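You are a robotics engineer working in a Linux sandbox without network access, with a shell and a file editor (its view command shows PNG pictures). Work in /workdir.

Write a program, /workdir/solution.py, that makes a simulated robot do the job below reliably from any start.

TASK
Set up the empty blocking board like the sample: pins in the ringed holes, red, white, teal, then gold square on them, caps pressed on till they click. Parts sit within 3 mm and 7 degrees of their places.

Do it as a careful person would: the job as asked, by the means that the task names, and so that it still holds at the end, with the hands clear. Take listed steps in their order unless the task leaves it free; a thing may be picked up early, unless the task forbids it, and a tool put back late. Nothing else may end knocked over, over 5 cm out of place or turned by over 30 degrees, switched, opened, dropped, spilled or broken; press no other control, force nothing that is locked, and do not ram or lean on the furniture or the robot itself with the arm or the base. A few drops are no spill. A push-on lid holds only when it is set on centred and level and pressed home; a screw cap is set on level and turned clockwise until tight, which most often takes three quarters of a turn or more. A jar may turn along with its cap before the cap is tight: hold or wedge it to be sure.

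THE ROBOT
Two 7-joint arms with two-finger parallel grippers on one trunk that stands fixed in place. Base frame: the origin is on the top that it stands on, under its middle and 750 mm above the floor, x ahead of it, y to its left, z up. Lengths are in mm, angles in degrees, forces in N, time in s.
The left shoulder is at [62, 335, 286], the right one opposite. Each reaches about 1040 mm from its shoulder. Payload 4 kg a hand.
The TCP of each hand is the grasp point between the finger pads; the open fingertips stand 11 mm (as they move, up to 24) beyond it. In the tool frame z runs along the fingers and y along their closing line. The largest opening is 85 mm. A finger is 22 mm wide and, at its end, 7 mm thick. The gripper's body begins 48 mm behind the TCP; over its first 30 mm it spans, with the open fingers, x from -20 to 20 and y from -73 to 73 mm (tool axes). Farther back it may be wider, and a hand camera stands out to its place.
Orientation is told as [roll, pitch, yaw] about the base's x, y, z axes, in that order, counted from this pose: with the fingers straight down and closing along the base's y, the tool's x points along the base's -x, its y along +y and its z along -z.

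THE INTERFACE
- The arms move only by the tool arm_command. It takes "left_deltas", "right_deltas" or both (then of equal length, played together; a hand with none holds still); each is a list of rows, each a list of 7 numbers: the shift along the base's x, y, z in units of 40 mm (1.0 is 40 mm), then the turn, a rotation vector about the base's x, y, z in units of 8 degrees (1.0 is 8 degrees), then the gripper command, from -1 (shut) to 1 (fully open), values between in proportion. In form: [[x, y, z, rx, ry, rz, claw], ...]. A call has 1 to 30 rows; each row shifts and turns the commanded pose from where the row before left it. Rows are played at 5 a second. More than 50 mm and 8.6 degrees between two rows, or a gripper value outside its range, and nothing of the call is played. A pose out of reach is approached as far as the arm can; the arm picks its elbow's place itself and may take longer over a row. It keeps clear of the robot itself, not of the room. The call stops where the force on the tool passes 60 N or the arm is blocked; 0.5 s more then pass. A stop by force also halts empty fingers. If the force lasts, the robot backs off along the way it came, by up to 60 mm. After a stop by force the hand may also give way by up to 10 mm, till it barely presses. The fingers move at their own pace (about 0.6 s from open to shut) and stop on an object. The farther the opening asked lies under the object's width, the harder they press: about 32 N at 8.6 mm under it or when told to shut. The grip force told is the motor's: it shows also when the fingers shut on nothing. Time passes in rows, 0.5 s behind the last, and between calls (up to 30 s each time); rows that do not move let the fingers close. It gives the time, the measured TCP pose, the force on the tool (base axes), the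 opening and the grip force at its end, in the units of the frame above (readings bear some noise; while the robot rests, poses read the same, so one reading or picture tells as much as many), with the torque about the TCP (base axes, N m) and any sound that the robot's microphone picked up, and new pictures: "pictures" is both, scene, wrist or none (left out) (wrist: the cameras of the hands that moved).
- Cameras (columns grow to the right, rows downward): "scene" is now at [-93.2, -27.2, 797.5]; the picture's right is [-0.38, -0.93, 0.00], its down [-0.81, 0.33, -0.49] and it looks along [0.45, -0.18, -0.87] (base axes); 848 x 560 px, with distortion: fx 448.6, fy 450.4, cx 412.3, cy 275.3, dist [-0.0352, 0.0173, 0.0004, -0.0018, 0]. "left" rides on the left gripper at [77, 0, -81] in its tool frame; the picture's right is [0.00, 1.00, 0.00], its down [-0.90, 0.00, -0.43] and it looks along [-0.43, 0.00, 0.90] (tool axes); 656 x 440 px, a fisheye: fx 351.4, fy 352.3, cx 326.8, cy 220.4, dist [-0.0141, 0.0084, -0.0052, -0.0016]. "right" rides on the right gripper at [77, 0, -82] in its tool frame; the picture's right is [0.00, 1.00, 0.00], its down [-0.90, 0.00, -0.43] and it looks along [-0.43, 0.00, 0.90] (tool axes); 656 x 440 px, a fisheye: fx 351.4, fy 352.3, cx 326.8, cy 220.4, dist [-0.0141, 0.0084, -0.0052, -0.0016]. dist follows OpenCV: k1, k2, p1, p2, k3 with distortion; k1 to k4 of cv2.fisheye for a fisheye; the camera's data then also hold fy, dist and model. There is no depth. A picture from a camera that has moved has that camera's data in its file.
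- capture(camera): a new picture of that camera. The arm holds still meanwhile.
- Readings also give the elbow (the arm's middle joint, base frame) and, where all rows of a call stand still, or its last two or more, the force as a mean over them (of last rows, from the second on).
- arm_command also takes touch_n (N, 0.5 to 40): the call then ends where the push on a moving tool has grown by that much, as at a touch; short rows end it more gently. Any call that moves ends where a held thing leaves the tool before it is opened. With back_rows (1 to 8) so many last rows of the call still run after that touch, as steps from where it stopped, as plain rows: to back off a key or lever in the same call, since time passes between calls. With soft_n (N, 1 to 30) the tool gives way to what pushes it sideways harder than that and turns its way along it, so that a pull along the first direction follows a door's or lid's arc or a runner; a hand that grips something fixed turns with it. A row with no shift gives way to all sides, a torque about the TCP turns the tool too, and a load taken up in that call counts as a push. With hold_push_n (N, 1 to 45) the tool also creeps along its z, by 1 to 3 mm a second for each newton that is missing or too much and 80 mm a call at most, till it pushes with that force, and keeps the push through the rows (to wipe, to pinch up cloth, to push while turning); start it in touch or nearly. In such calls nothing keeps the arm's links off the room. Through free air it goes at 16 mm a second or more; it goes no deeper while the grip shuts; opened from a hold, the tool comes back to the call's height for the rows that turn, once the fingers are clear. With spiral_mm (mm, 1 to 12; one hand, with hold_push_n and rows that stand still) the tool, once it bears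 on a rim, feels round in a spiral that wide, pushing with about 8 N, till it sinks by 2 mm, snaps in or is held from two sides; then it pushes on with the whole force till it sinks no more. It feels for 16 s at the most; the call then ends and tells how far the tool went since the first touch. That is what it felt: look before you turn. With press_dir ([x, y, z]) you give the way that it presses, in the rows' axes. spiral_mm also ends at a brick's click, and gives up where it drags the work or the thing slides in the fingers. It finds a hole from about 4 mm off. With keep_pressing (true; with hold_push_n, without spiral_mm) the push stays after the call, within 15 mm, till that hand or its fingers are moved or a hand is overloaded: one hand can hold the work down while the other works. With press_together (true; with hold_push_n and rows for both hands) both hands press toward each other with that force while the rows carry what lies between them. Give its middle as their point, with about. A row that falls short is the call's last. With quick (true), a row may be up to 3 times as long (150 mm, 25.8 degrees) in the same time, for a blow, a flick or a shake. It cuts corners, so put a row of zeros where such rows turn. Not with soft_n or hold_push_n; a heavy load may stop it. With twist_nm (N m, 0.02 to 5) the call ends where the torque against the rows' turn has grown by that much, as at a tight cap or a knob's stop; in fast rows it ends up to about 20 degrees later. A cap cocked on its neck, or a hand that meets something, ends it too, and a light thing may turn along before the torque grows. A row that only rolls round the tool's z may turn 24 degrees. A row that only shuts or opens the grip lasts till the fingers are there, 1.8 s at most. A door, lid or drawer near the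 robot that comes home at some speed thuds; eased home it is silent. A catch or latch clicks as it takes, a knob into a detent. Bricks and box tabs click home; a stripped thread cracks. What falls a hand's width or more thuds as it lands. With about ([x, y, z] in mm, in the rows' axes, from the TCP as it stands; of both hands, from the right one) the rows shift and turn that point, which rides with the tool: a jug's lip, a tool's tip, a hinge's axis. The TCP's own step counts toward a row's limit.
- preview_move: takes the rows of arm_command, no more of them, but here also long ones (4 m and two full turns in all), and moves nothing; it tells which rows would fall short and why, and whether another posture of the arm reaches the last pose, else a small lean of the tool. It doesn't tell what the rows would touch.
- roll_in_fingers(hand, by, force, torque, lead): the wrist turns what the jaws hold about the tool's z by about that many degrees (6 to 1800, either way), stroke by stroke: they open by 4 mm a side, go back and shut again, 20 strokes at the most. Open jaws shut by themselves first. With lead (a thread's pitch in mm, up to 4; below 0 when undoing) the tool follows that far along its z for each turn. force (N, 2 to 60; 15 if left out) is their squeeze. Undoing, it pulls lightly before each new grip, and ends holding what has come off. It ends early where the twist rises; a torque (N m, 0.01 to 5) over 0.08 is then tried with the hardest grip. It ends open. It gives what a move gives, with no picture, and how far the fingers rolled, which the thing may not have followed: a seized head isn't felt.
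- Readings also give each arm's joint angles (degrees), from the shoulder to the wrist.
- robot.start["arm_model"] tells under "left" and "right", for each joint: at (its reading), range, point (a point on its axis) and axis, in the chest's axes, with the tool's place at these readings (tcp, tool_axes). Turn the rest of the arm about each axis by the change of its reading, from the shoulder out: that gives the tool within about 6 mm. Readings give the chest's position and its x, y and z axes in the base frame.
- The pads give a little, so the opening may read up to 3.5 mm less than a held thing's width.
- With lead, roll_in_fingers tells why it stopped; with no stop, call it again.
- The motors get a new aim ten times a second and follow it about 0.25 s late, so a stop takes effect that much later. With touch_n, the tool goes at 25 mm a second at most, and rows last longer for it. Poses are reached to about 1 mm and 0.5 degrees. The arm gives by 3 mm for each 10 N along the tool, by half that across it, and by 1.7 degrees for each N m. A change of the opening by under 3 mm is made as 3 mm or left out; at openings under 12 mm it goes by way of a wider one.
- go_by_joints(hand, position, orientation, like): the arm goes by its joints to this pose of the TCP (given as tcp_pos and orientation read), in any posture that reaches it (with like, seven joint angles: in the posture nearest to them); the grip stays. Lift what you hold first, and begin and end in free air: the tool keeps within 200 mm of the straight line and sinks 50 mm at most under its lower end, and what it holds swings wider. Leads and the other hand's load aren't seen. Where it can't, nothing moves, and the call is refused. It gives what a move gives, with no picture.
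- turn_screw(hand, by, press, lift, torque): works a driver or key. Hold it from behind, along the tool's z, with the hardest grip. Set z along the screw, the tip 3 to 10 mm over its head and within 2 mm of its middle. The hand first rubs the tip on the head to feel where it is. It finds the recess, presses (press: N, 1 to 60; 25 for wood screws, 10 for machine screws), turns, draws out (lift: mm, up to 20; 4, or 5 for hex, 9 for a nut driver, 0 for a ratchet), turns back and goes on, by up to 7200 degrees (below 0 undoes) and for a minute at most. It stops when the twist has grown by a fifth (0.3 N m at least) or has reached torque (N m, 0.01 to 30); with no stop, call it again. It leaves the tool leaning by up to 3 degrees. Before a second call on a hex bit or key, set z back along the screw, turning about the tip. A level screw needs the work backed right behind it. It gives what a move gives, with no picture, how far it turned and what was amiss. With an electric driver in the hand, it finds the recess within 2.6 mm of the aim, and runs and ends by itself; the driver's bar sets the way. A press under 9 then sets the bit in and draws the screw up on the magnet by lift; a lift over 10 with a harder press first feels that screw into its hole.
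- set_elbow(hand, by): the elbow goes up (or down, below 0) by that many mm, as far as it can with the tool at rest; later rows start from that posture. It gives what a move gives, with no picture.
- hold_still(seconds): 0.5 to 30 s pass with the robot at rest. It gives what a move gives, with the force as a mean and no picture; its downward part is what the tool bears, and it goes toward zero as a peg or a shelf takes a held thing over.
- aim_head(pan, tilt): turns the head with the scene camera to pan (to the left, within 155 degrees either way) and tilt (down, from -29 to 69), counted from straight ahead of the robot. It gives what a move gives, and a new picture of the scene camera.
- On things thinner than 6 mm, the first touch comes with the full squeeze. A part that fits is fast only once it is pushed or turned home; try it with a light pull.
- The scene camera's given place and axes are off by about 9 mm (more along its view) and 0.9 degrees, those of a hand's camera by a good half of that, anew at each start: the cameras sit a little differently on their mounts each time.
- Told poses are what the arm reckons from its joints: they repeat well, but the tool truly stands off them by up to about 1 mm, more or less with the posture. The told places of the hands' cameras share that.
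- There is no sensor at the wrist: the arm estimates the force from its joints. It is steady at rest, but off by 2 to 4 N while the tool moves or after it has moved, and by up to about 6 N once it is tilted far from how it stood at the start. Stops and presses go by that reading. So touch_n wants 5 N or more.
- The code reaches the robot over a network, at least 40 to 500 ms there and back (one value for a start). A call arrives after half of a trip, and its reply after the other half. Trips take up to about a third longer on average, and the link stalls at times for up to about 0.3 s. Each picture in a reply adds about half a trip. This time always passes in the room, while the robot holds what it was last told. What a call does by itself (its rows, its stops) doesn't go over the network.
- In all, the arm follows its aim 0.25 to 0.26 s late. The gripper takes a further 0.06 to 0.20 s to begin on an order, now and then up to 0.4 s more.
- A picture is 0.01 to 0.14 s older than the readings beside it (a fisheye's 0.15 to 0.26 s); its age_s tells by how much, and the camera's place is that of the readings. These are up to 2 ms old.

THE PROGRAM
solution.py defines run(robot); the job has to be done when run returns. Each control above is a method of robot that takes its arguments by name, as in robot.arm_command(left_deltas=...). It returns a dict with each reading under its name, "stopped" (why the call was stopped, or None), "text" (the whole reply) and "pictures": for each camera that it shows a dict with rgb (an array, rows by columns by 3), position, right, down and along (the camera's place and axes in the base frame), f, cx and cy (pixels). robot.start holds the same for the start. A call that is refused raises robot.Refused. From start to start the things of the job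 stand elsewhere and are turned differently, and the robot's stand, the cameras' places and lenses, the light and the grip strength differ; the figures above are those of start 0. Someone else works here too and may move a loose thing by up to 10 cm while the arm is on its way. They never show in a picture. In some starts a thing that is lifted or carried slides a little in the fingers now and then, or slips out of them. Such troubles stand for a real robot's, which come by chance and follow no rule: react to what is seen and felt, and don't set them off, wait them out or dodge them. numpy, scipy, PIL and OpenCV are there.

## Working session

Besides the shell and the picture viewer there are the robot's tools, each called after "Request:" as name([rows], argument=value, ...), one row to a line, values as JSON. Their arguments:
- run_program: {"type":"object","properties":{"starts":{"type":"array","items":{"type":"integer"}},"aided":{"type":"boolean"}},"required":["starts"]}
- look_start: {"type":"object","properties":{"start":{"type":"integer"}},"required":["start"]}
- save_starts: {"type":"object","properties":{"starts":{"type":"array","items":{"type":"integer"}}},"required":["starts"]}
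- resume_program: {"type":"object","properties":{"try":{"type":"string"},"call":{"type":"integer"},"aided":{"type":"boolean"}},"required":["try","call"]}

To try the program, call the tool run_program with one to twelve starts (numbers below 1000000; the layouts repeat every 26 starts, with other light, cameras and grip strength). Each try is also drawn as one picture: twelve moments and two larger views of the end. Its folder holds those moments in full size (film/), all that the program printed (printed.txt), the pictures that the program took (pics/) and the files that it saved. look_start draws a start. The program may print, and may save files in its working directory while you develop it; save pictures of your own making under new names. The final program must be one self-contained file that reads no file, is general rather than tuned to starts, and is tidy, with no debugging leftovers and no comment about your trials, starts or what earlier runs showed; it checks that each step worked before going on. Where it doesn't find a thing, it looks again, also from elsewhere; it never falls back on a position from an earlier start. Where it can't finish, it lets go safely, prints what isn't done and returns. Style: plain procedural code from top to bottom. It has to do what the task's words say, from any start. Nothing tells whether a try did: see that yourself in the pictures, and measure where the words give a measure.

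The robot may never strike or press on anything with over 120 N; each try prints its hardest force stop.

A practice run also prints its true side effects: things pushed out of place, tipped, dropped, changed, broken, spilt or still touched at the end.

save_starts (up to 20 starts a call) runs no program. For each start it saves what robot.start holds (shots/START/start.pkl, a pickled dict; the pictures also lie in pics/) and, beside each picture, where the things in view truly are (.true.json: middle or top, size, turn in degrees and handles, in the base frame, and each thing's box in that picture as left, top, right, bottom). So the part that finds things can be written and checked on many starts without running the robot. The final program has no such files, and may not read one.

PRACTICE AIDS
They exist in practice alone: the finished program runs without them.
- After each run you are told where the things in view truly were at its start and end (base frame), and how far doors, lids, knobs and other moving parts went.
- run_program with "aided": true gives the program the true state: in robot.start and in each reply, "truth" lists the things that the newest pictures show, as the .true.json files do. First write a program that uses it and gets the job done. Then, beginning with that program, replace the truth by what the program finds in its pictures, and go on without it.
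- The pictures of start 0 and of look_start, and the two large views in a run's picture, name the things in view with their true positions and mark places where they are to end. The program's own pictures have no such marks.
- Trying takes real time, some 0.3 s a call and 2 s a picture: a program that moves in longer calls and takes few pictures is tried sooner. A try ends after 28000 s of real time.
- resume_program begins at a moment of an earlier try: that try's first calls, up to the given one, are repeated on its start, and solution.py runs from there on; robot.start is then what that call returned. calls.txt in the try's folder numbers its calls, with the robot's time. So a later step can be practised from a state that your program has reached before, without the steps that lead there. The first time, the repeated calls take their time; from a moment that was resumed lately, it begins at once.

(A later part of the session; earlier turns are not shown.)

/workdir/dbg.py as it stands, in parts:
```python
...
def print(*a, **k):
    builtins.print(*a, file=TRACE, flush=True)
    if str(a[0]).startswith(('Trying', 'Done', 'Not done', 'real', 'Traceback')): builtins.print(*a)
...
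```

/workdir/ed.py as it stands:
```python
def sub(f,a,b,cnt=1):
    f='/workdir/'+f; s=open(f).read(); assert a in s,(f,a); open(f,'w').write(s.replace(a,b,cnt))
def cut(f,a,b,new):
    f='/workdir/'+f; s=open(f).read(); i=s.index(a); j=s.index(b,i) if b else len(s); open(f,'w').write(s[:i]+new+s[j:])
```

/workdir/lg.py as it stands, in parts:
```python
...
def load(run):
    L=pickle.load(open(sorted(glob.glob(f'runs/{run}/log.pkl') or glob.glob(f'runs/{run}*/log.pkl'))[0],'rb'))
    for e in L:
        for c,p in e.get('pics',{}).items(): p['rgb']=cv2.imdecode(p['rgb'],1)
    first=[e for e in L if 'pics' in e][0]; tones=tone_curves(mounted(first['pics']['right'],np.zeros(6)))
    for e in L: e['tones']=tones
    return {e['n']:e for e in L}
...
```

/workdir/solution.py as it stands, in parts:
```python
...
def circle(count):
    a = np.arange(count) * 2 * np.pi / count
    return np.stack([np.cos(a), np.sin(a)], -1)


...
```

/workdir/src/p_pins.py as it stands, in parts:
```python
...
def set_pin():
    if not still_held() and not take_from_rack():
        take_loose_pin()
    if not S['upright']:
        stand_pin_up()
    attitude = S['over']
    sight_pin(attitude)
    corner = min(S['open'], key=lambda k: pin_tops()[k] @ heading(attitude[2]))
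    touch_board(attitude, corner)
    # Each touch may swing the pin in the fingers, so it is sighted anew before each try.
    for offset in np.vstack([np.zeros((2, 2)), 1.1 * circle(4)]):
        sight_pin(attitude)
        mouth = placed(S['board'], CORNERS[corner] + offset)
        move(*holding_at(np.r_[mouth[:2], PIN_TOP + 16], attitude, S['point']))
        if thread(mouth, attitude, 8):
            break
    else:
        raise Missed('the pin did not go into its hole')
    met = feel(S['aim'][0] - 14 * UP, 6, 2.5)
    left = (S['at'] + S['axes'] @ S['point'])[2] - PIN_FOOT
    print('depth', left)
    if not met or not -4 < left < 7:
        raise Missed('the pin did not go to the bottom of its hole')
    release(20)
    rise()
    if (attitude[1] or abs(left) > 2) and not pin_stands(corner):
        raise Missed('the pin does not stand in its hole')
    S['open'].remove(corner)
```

Request:
run_program(starts=[809,808,721,725], aided=true)

```text
start 809: the program ran to its end; ended at 301 s after 190 calls; force stops 0; side effects: none; picture: runs/046_start809/film.png
truly, at the start (base frame, mm): blocking board middle [385.0, -194.0, 11.0], turned -42.0 degrees; blocking pin middle [541.0, -97.0, 36.0], turned 61.0 degrees; blocking pin middle [563.0, -58.0, 36.0], turned 61.0 degrees; blocking pin middle [585.0, -19.0, 36.0], turned 61.0 degrees; blocking pin middle [607.0, 20.0, 36.0], turned 61.0 degrees; granny square middle [192.0, -369.0, 19.0], turned 59.0 degrees; granny square middle [315.0, -337.0, 19.0], turned 59.0 degrees; granny square middle [269.0, -415.0, 19.0], turned 59.0 degrees; granny square middle [238.0, -291.0, 19.0], turned 59.0 degrees; pin cap middle [414.0, 80.0, 7.0], turned -179.0 degrees; pin cap middle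 [709.0, 74.0, 7.0], turned 86.0 degrees; pin cap middle [284.0, -32.0, 7.0], turned 40.0 degrees; pin cap middle [418.0, -93.0, 7.0], turned -55.0 degrees; rubber stamp middle [382.0, 28.0, 39.0], turned 45.0 degrees; zero key middle [260.0, -72.0, 25.0], slid to -0.0 (shut 0.0, open 2.0); index card middle [290.0, 120.0, 0.0], turned 135.0 degrees
truly, at the end (base frame, mm): blocking board middle [385.0, -194.0, 11.0], turned -42.0 degrees; blocking pin middle [411.0, -192.0, 38.0], turned 61.0 degrees; blocking pin middle [386.0, -221.0, 38.0], turned 60.0 degrees; blocking pin middle [384.0, -167.0, 38.0], turned 60.0 degrees; blocking pin middle [358.0, -195.0, 38.0], turned 41.0 degrees; granny square middle [192.0, -369.0, 19.0], turned 59.0 degrees; granny square middle [315.0, -337.0, 19.0], turned 59.0 degrees; granny square middle [269.0, -415.0, 19.0], turned 59.0 degrees; granny square middle [238.0, -291.0, 19.0], turned 59.0 degrees; pin cap middle [414.0, 80.0, 7.0], turned -179.0 degrees; pin cap middle [709.0, 74.0, 7.0], turned 86.0 degrees; pin cap middle [284.0, -32.0, 7.0], turned 40.0 degrees; pin cap middle [418.0, -93.0, 7.0], turned -55.0 degrees; zero key middle [260.0, -72.0, 25.0], slid to -0.0 (shut 0.0, open 2.0); count key middle [232.0, -100.0, 25.0], slid to -0.0 (shut 0.0, open 2.0); row counter middle [233.0, -78.0, 12.0], turned 45.0 degrees
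truly, parts that move: zero key slides from 0 (shut) to 2 (open) mm: -0 at the start, -0 to -0 on the way, -0 at the end; count key slides from 0 (shut) to 2 (open) mm: -0 at the start, -0 to -0 on the way, -0 at the end; kitchen scale tare button slides from 0 (shut) to 2 (open) mm: -0 at the start, -0 to -0 on the way, -0 at the end; press lever turns from 0 (shut) to 65 (open) degrees: -0 at the start, -0 to -0 on the way, -0 at the end
Trying again: the pin had slid in the fingers.
Trying again: the pin had slid in the fingers.
Trying again: the pin had slid in the fingers.
real 421

start 808: the program ran to its end; ended at 263 s after 202 calls; force stops 0; side effects: none; picture: runs/046_start808/film.png
truly, at the start (base frame, mm): blocking board middle [466.0, -252.0, 11.0], turned 24.0 degrees; blocking pin middle [474.0, -60.0, 36.0], turned 30.0 degrees; blocking pin middle [513.0, -37.0, 36.0], turned 30.0 degrees; blocking pin middle [552.0, -15.0, 36.0], turned 30.0 degrees; blocking pin middle [591.0, 8.0, 36.0], turned 30.0 degrees; granny square middle [236.0, -362.0, 19.0], turned 63.0 degrees; granny square middle [357.0, -322.0, 19.0], turned 63.0 degrees; granny square middle [317.0, -403.0, 19.0], turned 63.0 degrees; granny square middle [277.0, -282.0, 19.0], turned 63.0 degrees; pin cap middle [392.0, -170.0, 7.0], turned 105.0 degrees; pin cap middle [332.0, -114.0, 7.0], turned 150.0 degrees; pin cap middle [587.0, -78.0, 7.0], turned -94.0 degrees; pin cap middle [610.0, -128.0, 7.0], turned -118.0 degrees; rubber stamp middle [382.0, 28.0, 39.0], turned 45.0 degrees; pin rack middle [532.0, -26.0, 10.0], turned 30.0 degrees; kitchen scale tare button middle [559.0, 197.0, 19.0], slid to -0.0 (shut 0.0, open 2.0)
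truly, at the end (base frame, mm): blocking board middle [468.0, -253.0, 11.0], turned 24.0 degrees; blocking pin middle [493.0, -262.0, 38.0], turned 30.0 degrees; blocking pin middle [458.0, -278.0, 38.0], turned 29.0 degrees; blocking pin middle [478.0, -228.0, 38.0], turned 30.0 degrees; blocking pin middle [443.0, -243.0, 38.0], turned 30.0 degrees; granny square middle [236.0, -362.0, 19.0], turned 63.0 degrees; granny square middle [357.0, -322.0, 19.0], turned 63.0 degrees; granny square middle [317.0, -403.0, 19.0], turned 63.0 degrees; granny square middle [277.0, -282.0, 19.0], turned 63.0 degrees; pin cap middle [392.0, -170.0, 7.0], turned 105.0 degrees; pin cap middle [332.0, -114.0, 7.0], turned 150.0 degrees; pin cap middle [587.0, -78.0, 7.0], turned -94.0 degrees; pin cap middle [610.0, -128.0, 7.0], turned -118.0 degrees; drying stand middle [297.0, -342.0, 8.0], turned 63.0 degrees; pin rack middle [533.0, -26.0, 10.0], turned 30.0 degrees; zero key middle [260.0, -72.0, 25.0], slid to -0.0 (shut 0.0, open 2.0)
truly, parts that move: kitchen scale tare button slides from 0 (shut) to 2 (open) mm: -0 at the start, -0 to -0 on the way, -0 at the end; zero key slides from 0 (shut) to 2 (open) mm: -0 at the start, -0 to -0 on the way, -0 at the end; count key slides from 0 (shut) to 2 (open) mm: -0 at the start, -0 to -0 on the way, -0 at the end; press lever turns from 0 (shut) to 65 (open) degrees: -0 at the start, -0 to -0 on the way, -0 at the end
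Trying again: the pin had slid in the fingers.
Trying again: the pin had slid in the fingers.
Trying again: the pin had slid in the fingers.
real 387

start 721: the program ran to its end; ended at 739 s after 502 calls; force stops 0; side effects: none; picture: runs/046_start721/film.png
truly, at the start (base frame, mm): blocking board middle [441.0, -250.0, 11.0], turned 139.0 degrees; blocking pin middle [536.0, -120.0, 36.0], turned 82.0 degrees; blocking pin middle [542.0, -75.0, 36.0], turned 82.0 degrees; blocking pin middle [549.0, -31.0, 36.0], turned 82.0 degrees; blocking pin middle [555.0, 14.0, 36.0], turned 82.0 degrees; granny square middle [189.0, -344.0, 19.0], turned 63.0 degrees; granny square middle [310.0, -303.0, 19.0], turned 63.0 degrees; granny square middle [270.0, -384.0, 19.0], turned 63.0 degrees; granny square middle [230.0, -263.0, 19.0], turned 63.0 degrees; pin cap middle [369.0, -85.0, 7.0], turned -32.0 degrees; pin cap middle [590.0, -171.0, 7.0], turned -40.0 degrees; pin cap middle [465.0, 25.0, 7.0], turned 178.0 degrees; pin cap middle [478.0, -157.0, 7.0], turned -131.0 degrees; rubber stamp middle [382.0, 28.0, 39.0], turned 45.0 degrees; zero key middle [260.0, -72.0, 25.0], slid to -0.0 (shut 0.0, open 2.0); count key middle [232.0, -100.0, 25.0], slid to -0.0 (shut 0.0, open 2.0)
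truly, at the end (base frame, mm): blocking board middle [442.0, -250.0, 11.0], turned 139.0 degrees; blocking pin middle [444.0, -277.0, 38.0], turned 12.0 degrees; blocking pin middle [469.0, -248.0, 38.0], turned 147.0 degrees; blocking pin middle [440.0, -224.0, 38.0], turned 93.0 degrees; blocking pin middle [415.0, -252.0, 38.0], turned 103.0 degrees; granny square middle [189.0, -344.0, 19.0], turned 63.0 degrees; granny square middle [310.0, -303.0, 19.0], turned 63.0 degrees; granny square middle [270.0, -384.0, 19.0], turned 63.0 degrees; granny square middle [230.0, -263.0, 19.0], turned 63.0 degrees; pin cap middle [369.0, -85.0, 7.0], turned -32.0 degrees; pin cap middle [590.0, -171.0, 7.0], turned -40.0 degrees; pin cap middle [465.0, 25.0, 7.0], turned 178.0 degrees; pin cap middle [478.0, -157.0, 7.0], turned -131.0 degrees; drying stand middle [250.0, -324.0, 8.0], turned 63.0 degrees; zero key middle [260.0, -72.0, 25.0], slid to -0.0 (shut 0.0, open 2.0); count key middle [232.0, -100.0, 25.0], slid to -0.0 (shut 0.0, open 2.0)
truly, parts that move: zero key slides from 0 (shut) to 2 (open) mm: -0 at the start, -0 to -0 on the way, -0 at the end; count key slides from 0 (shut) to 2 (open) mm: -0 at the start, -0 to -0 on the way, -0 at the end; kitchen scale tare button slides from 0 (shut) to 2 (open) mm: -0 at the start, -0 to -0 on the way, -0 at the end; press lever turns from 0 (shut) to 65 (open) degrees: -0 at the start, -0 to -0 on the way, -0 at the end
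Trying again: the pin had slid in the fingers.
Trying again: the pin had slid in the fingers.
Trying again: the pin is not in the hand.
Trying again: the pin had slid in the fingers.
Trying again: the pin had slid in the fingers.
Trying again: the pin is not in the hand.
Trying again: the pin had slid in the fingers.
real 1025

start 725: the program ran to its end; ended at 281 s after 191 calls; force stops 0; side effects: none; picture: runs/046_start725/film.png
truly, at the start (base frame, mm): blocking board middle [415.0, -233.0, 11.0], turned 114.0 degrees; blocking pin middle [466.0, -96.0, 36.0], turned 51.0 degrees; blocking pin middle [494.0, -62.0, 36.0], turned 51.0 degrees; blocking pin middle [523.0, -27.0, 36.0], turned 51.0 degrees; blocking pin middle [551.0, 8.0, 36.0], turned 51.0 degrees; granny square middle [234.0, -349.0, 19.0], turned 39.0 degrees; granny square middle [360.0, -363.0, 19.0], turned 39.0 degrees; granny square middle [290.0, -419.0, 19.0], turned 39.0 degrees; granny square middle [304.0, -293.0, 19.0], turned 39.0 degrees; pin cap middle [642.0, -77.0, 7.0], turned -130.0 degrees; pin cap middle [659.0, -24.0, 7.0], turned -139.0 degrees; pin cap middle [516.0, -180.0, 7.0], turned -66.0 degrees; pin cap middle [589.0, -190.0, 7.0], turned 5.0 degrees; rubber stamp middle [382.0, 28.0, 39.0], turned 45.0 degrees; pin rack middle [509.0, -44.0, 10.0], turned 51.0 degrees; kitchen scale tare button middle [559.0, 197.0, 19.0], slid to -0.0 (shut 0.0, open 2.0)
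truly, at the end (base frame, mm): blocking board middle [416.0, -233.0, 11.0], turned 114.0 degrees; blocking pin middle [441.0, -243.0, 38.0], turned 51.0 degrees; blocking pin middle [406.0, -258.0, 38.0], turned 51.0 degrees; blocking pin middle [425.0, -208.0, 38.0], turned 51.0 degrees; blocking pin middle [391.0, -224.0, 38.0], turned 51.0 degrees; granny square middle [234.0, -349.0, 19.0], turned 39.0 degrees; granny square middle [360.0, -363.0, 19.0], turned 39.0 degrees; granny square middle [290.0, -419.0, 19.0], turned 39.0 degrees; granny square middle [304.0, -293.0, 19.0], turned 39.0 degrees; pin cap middle [642.0, -77.0, 7.0], turned -130.0 degrees; pin cap middle [659.0, -24.0, 7.0], turned -139.0 degrees; pin cap middle [516.0, -180.0, 7.0], turned -66.0 degrees; pin cap middle [589.0, -190.0, 7.0], turned 5.0 degrees; drying stand middle [297.0, -356.0, 8.0], turned 39.0 degrees; zero key middle [260.0, -72.0, 25.0], slid to -0.0 (shut 0.0, open 2.0); count key middle [232.0, -100.0, 25.0], slid to -0.0 (shut 0.0, open 2.0)
truly, parts that move: kitchen scale tare button slides from 0 (shut) to 2 (open) mm: -0 at the start, -0 to -0 on the way, -0 at the end; zero key slides from 0 (shut) to 2 (open) mm: -0 at the start, -0 to -0 on the way, -0 at the end; count key slides from 0 (shut) to 2 (open) mm: -0 at the start, -0 to -0 on the way, -0 at the end; press lever turns from 0 (shut) to 65 (open) degrees: -0 at the start, -0 to -0 on the way, -0 at the end; press ram slides from 0 (shut) to 24 (open) mm: -0 at the start, -0 to -0 on the way, -0 at the end
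Trying again: the pin had slid in the fingers.
Trying again: the pin had slid in the fingers.
Trying again: the pin had slid in the fingers.
real 402
```

```bash
cd /workdir && cp old/final_v11.py solution.py; for d in runs/046_start*; do echo $d; cat $d/printed.txt | grep -E "Trying|Not done" | sort | uniq -c; python - $d <<'E'
import pickle,sys
L=pickle.load(open(sys.argv[1]+'/log.pkl','rb'))
print(''.join('T' if e['who'][-2:]==['set_pin','thread'] else '|' if e['who'][-2:]==['set_pin','rise'] else '' for e in L))
E
done
```

```text
runs/046_start721
      5 Trying again: the pin had slid in the fingers.
      2 Trying again: the pin is not in the hand.
TTTTTTTTTTT|TTTTTTTTTTT|T|T|
runs/046_start725
      3 Trying again: the pin had slid in the fingers.
T|T|T|T|
runs/046_start808
      3 Trying again: the pin had slid in the fingers.
T|T|T|TTT|
runs/046_start809
      3 Trying again: the pin had slid in the fingers.
T|T|T|T|
```

```bash
cd /workdir && cat > t53.py <<'E'
from lg import *
L=pickle.load(open('runs/046_start721/log.pkl','rb'))
last=None
for i,e in enumerate(L):
    if e['name']=='preview_move': continue
    w=e['who']
    key=w[-1] if w[-1] in('thread','touch_board','take_standing_pin','stand_pin_up','take_loose_pin','put_back') else None
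    if 'put_back' in w: key='put_back'
    if key is None: continue
    nxt=L[i+1]
    T=[t for t in e['reply'].get('truth',[]) if t['name']=='blocking pin']
    T=sorted(T,key=lambda t:np.linalg.norm(np.array(t['centre'])-nxt['at']))[:1]
    p=e['state'].get('point',np.zeros(3)); foot=nxt['at']+nxt['axes']@p
    if key!=last or key=='thread' and foot[2]>33 and L[i+1]['who'][-1]=='push':
        print(e['n'],w[-2:],'pitch',round(e['state']['aim'][1][1]),'point',p.round(1),'foot',foot.round(1),[(t['centre'],t['tilt']) for t in T])
    last=key
E
python t53.py | cut -c1-190; awk '/^def stand_pin_up/,/^def touch_board/' src/p_pins.py
```

```text
64 ['take_standing_pin', 'take_standing_pin'] pitch 0 point [-0.5  0.  66.7] foot [ 536.9 -119.8   33.5] [([536.0, -120.0, 60.0], 0)]
68 ['set_pin', 'touch_board'] pitch 0 point [ 2.  -0.3 66.7] foot [ 482.5 -247.9   45.4] [([479.0, -247.0, 71.0], 0)]
137 ['set_pin', 'stand_pin_up'] pitch 0 point [-3.7  0.  22. ] foot [ 522.  -125.6   47.8] [([522.0, -126.0, 23.0], 90)]
149 ['set_pin', 'touch_board'] pitch 45 point [-31.4  -0.   58.1] foot [ 444.2 -290.1   46.9] [([444.0, -289.0, 79.0], 1)]
157 ['set_pin', 'thread'] pitch 45 point [-31.1  -0.   57.9] foot [ 443.9 -276.7   34.8] [([443.0, -275.0, 66.0], 1)]
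165 ['set_pin', 'thread'] pitch 45 point [-31.2  -0.   57.8] foot [ 444.3 -277.2   34.9] [([444.0, -276.0, 66.0], 0)]
173 ['set_pin', 'thread'] pitch 45 point [-31.4  -0.   57.6] foot [ 445.2 -278.5   34.9] [([445.0, -277.0, 66.0], 1)]
181 ['set_pin', 'thread'] pitch 45 point [-31.3  -0.   57.7] foot [ 444.8 -276.4   34.5] [([444.0, -275.0, 66.0], 1)]
189 ['set_pin', 'thread'] pitch 45 point [-31.5   0.   57.5] foot [ 443.6 -276.2   35.5] [([443.0, -275.0, 67.0], 0)]
197 ['set_pin', 'thread'] pitch 45 point [-31.4   0.   57.6] foot [ 443.4 -277.7   35.4] [([443.0, -277.0, 67.0], 0)]
217 ['take_standing_pin', 'take_standing_pin'] pitch 0 point [-0.3  0.  65.2] foot [542.5 -75.4  40.4] [([542.0, -75.0, 60.0], 1)]
221 ['set_pin', 'touch_board'] pitch 0 point [ 0.   0.4 65.2] foot [ 482.7 -247.4   45.5] [([482.0, -247.0, 65.0], 1)]
335 ['set_pin', 'stand_pin_up'] pitch 0 point [ 0.8  0.  22. ] foot [526.2 -96.   48.2] [([527.0, -96.0, 23.0], 90)]
347 ['set_pin', 'touch_board'] pitch 45 point [-31.6  -0.   57. ] foot [ 482.6 -247.1   46.6] [([483.0, -247.0, 79.0], 1)]
355 ['set_pin', 'thread'] pitch 45 point [-31.5   0.   56.2] foot [ 468.8 -247.6   35. ] [([469.0, -248.0, 66.0], 1)]
363 ['set_pin', 'thread'] pitch 45 point [-31.3   0.   56.4] foot [ 469.3 -248.3   35.1] [([469.0, -248.0, 67.0], 2)]
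371 ['set_pin', 'thread'] pitch 45 point [-31.2   0.   56.5] foot [ 470.7 -248.8   35. ] [([471.0, -249.0, 66.0], 2)]
379 ['set_pin', 'thread'] pitch 45 point [-31.6   0.   56.1] foot [ 470.3 -247.7   35.1] [([471.0, -248.0, 67.0], 1)]
387 ['set_pin', 'thread'] pitch 45 point [-31.5   0.   56.2] foot [ 468.8 -247.6   34.7] [([469.0, -248.0, 65.0], 1)]
395 ['set_pin', 'thread'] pitch 45 point [-32.    0.   55.8] foot [ 468.8 -248.3   35.5] [([469.0, -249.0, 66.0], 2)]
415 ['take_standing_pin', 'take_standing_pin'] pitch 0 point [ 0.3 -0.  65.7] foot [549.8 -31.5  38.4] [([549.0, -31.0, 60.0], 0)]
419 ['set_pin', 'touch_board'] pitch 0 point [ 0.3 -0.4 65.7] foot [ 439.3 -209.8   45.3] [([438.0, -210.0, 67.0], 0)]
447 ['set_pin', 'thread'] pitch 0 point [-3.4 -0.5 65.2] foot [ 440.2 -223.5   34.9] [([440.0, -224.0, 67.0], 0)]
462 ['take_standing_pin', 'take_standing_pin'] pitch 0 point [ 0.4 -0.  65.6] foot [556.7  12.9  36.1] [([555.0, 13.0, 36.0], 0)]
477 ['set_pin', 'touch_board'] pitch 0 point [ 3.  -0.4 65.5] foot [ 402.1 -253.6   45.9] [([398.0, -253.0, 70.0], 0)]
495 ['set_pin', 'thread'] pitch 0 point [-1.8 -0.5 66.3] foot [ 416.  -252.3   34.7] [([416.0, -253.0, 67.0], 0)]
def stand_pin_up():
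    """Get the pin that is held crosswise to hang tip up: it is laid with its tip over the rack's edge and taken there."""
    find_rack()
    measure_held_pin()
    pitch, plans = np.degrees(np.arctan(S['axis'][2] / S['axis'][0])), []
    emptied = (-76, -45, 0, 45)[:5 - len(S['open'])]
    for spot, way in [((-90, 0), 180)] + [((x, 25 * side), 90 * side) for x in emptied for side in (-1, 1)]:
        edge, way = placed(S['rack'], spot, PIN_R), S['rack'][3] + way
        lay = holding_at(edge - 12 * heading(way), stance(way + 180 * (S['axis'][0] > 0), pitch), S['point'])
        plans.append((0.0, [pin_pose(edge + 9 * heading(way), stance(way + 180, -45), 7.5), lay]))
    pick, lay = roomiest(plans)
    travel(*raised(lay, 20))
    feel(lay[0] - 8 * UP, 6, 2.5)
    if S['at'][2] > lay[0][2] + 12:
        raise Missed('the pin did not get down to the rack')
    middle, out = np.r_[(S['at'] + S['axes'] @ S['point'])[:2], RACK_TOP + PIN_R], -heading(pick[1][2])
    release(14)
    move(S['aim'][0] + 25 * UP, pace=9)
    set_opening(PIN_OPEN)
    travel(*raised(pick, 22))
    close_in(pick, 'pin')
    take('pin', 0, middle - PIN_LENGTH / 2 * out, out, slant_attitude())
    S['upright'] = True
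    move(pick[0] + 20 * UP, pace=7)


def touch_board(attitude, corner):
```

```bash
cd /workdir && cat > p1.py <<'E'
from ed import *
sub('src/p_pins.py',"np.vstack([np.zeros((2, 2)), 1.1 * circle(4)])","np.vstack([np.zeros((2, 2)), 1.1 * circle(6), 2.1 * circle(10)])")
E
python p1.py && python final.py && cp solution.py old/final_v12.py && rm -rf old/src_v12 && cp -r src old/src_v12 && diff old/final_v11.py solution.py
```

```text
1961 lines; longest 131
["print(f'Trying again: {miss}.')", "print('Done: the board is set up like the sample.')", 'print(f"Not done: {\', \'.join(step[0] for step in steps)} ({miss}).")']
unused set()
1420c1420
<         S['point'][2] -= slid
---
>         S['point'] = np.array([0.0, 0.0, PIN_HANG])
1467c1467
<     for offset in np.vstack([np.zeros((2, 2)), 1.1 * circle(4)]):
---
>     for offset in np.vstack([np.zeros((2, 2)), 1.1 * circle(6), 2.1 * circle(10)]):
```

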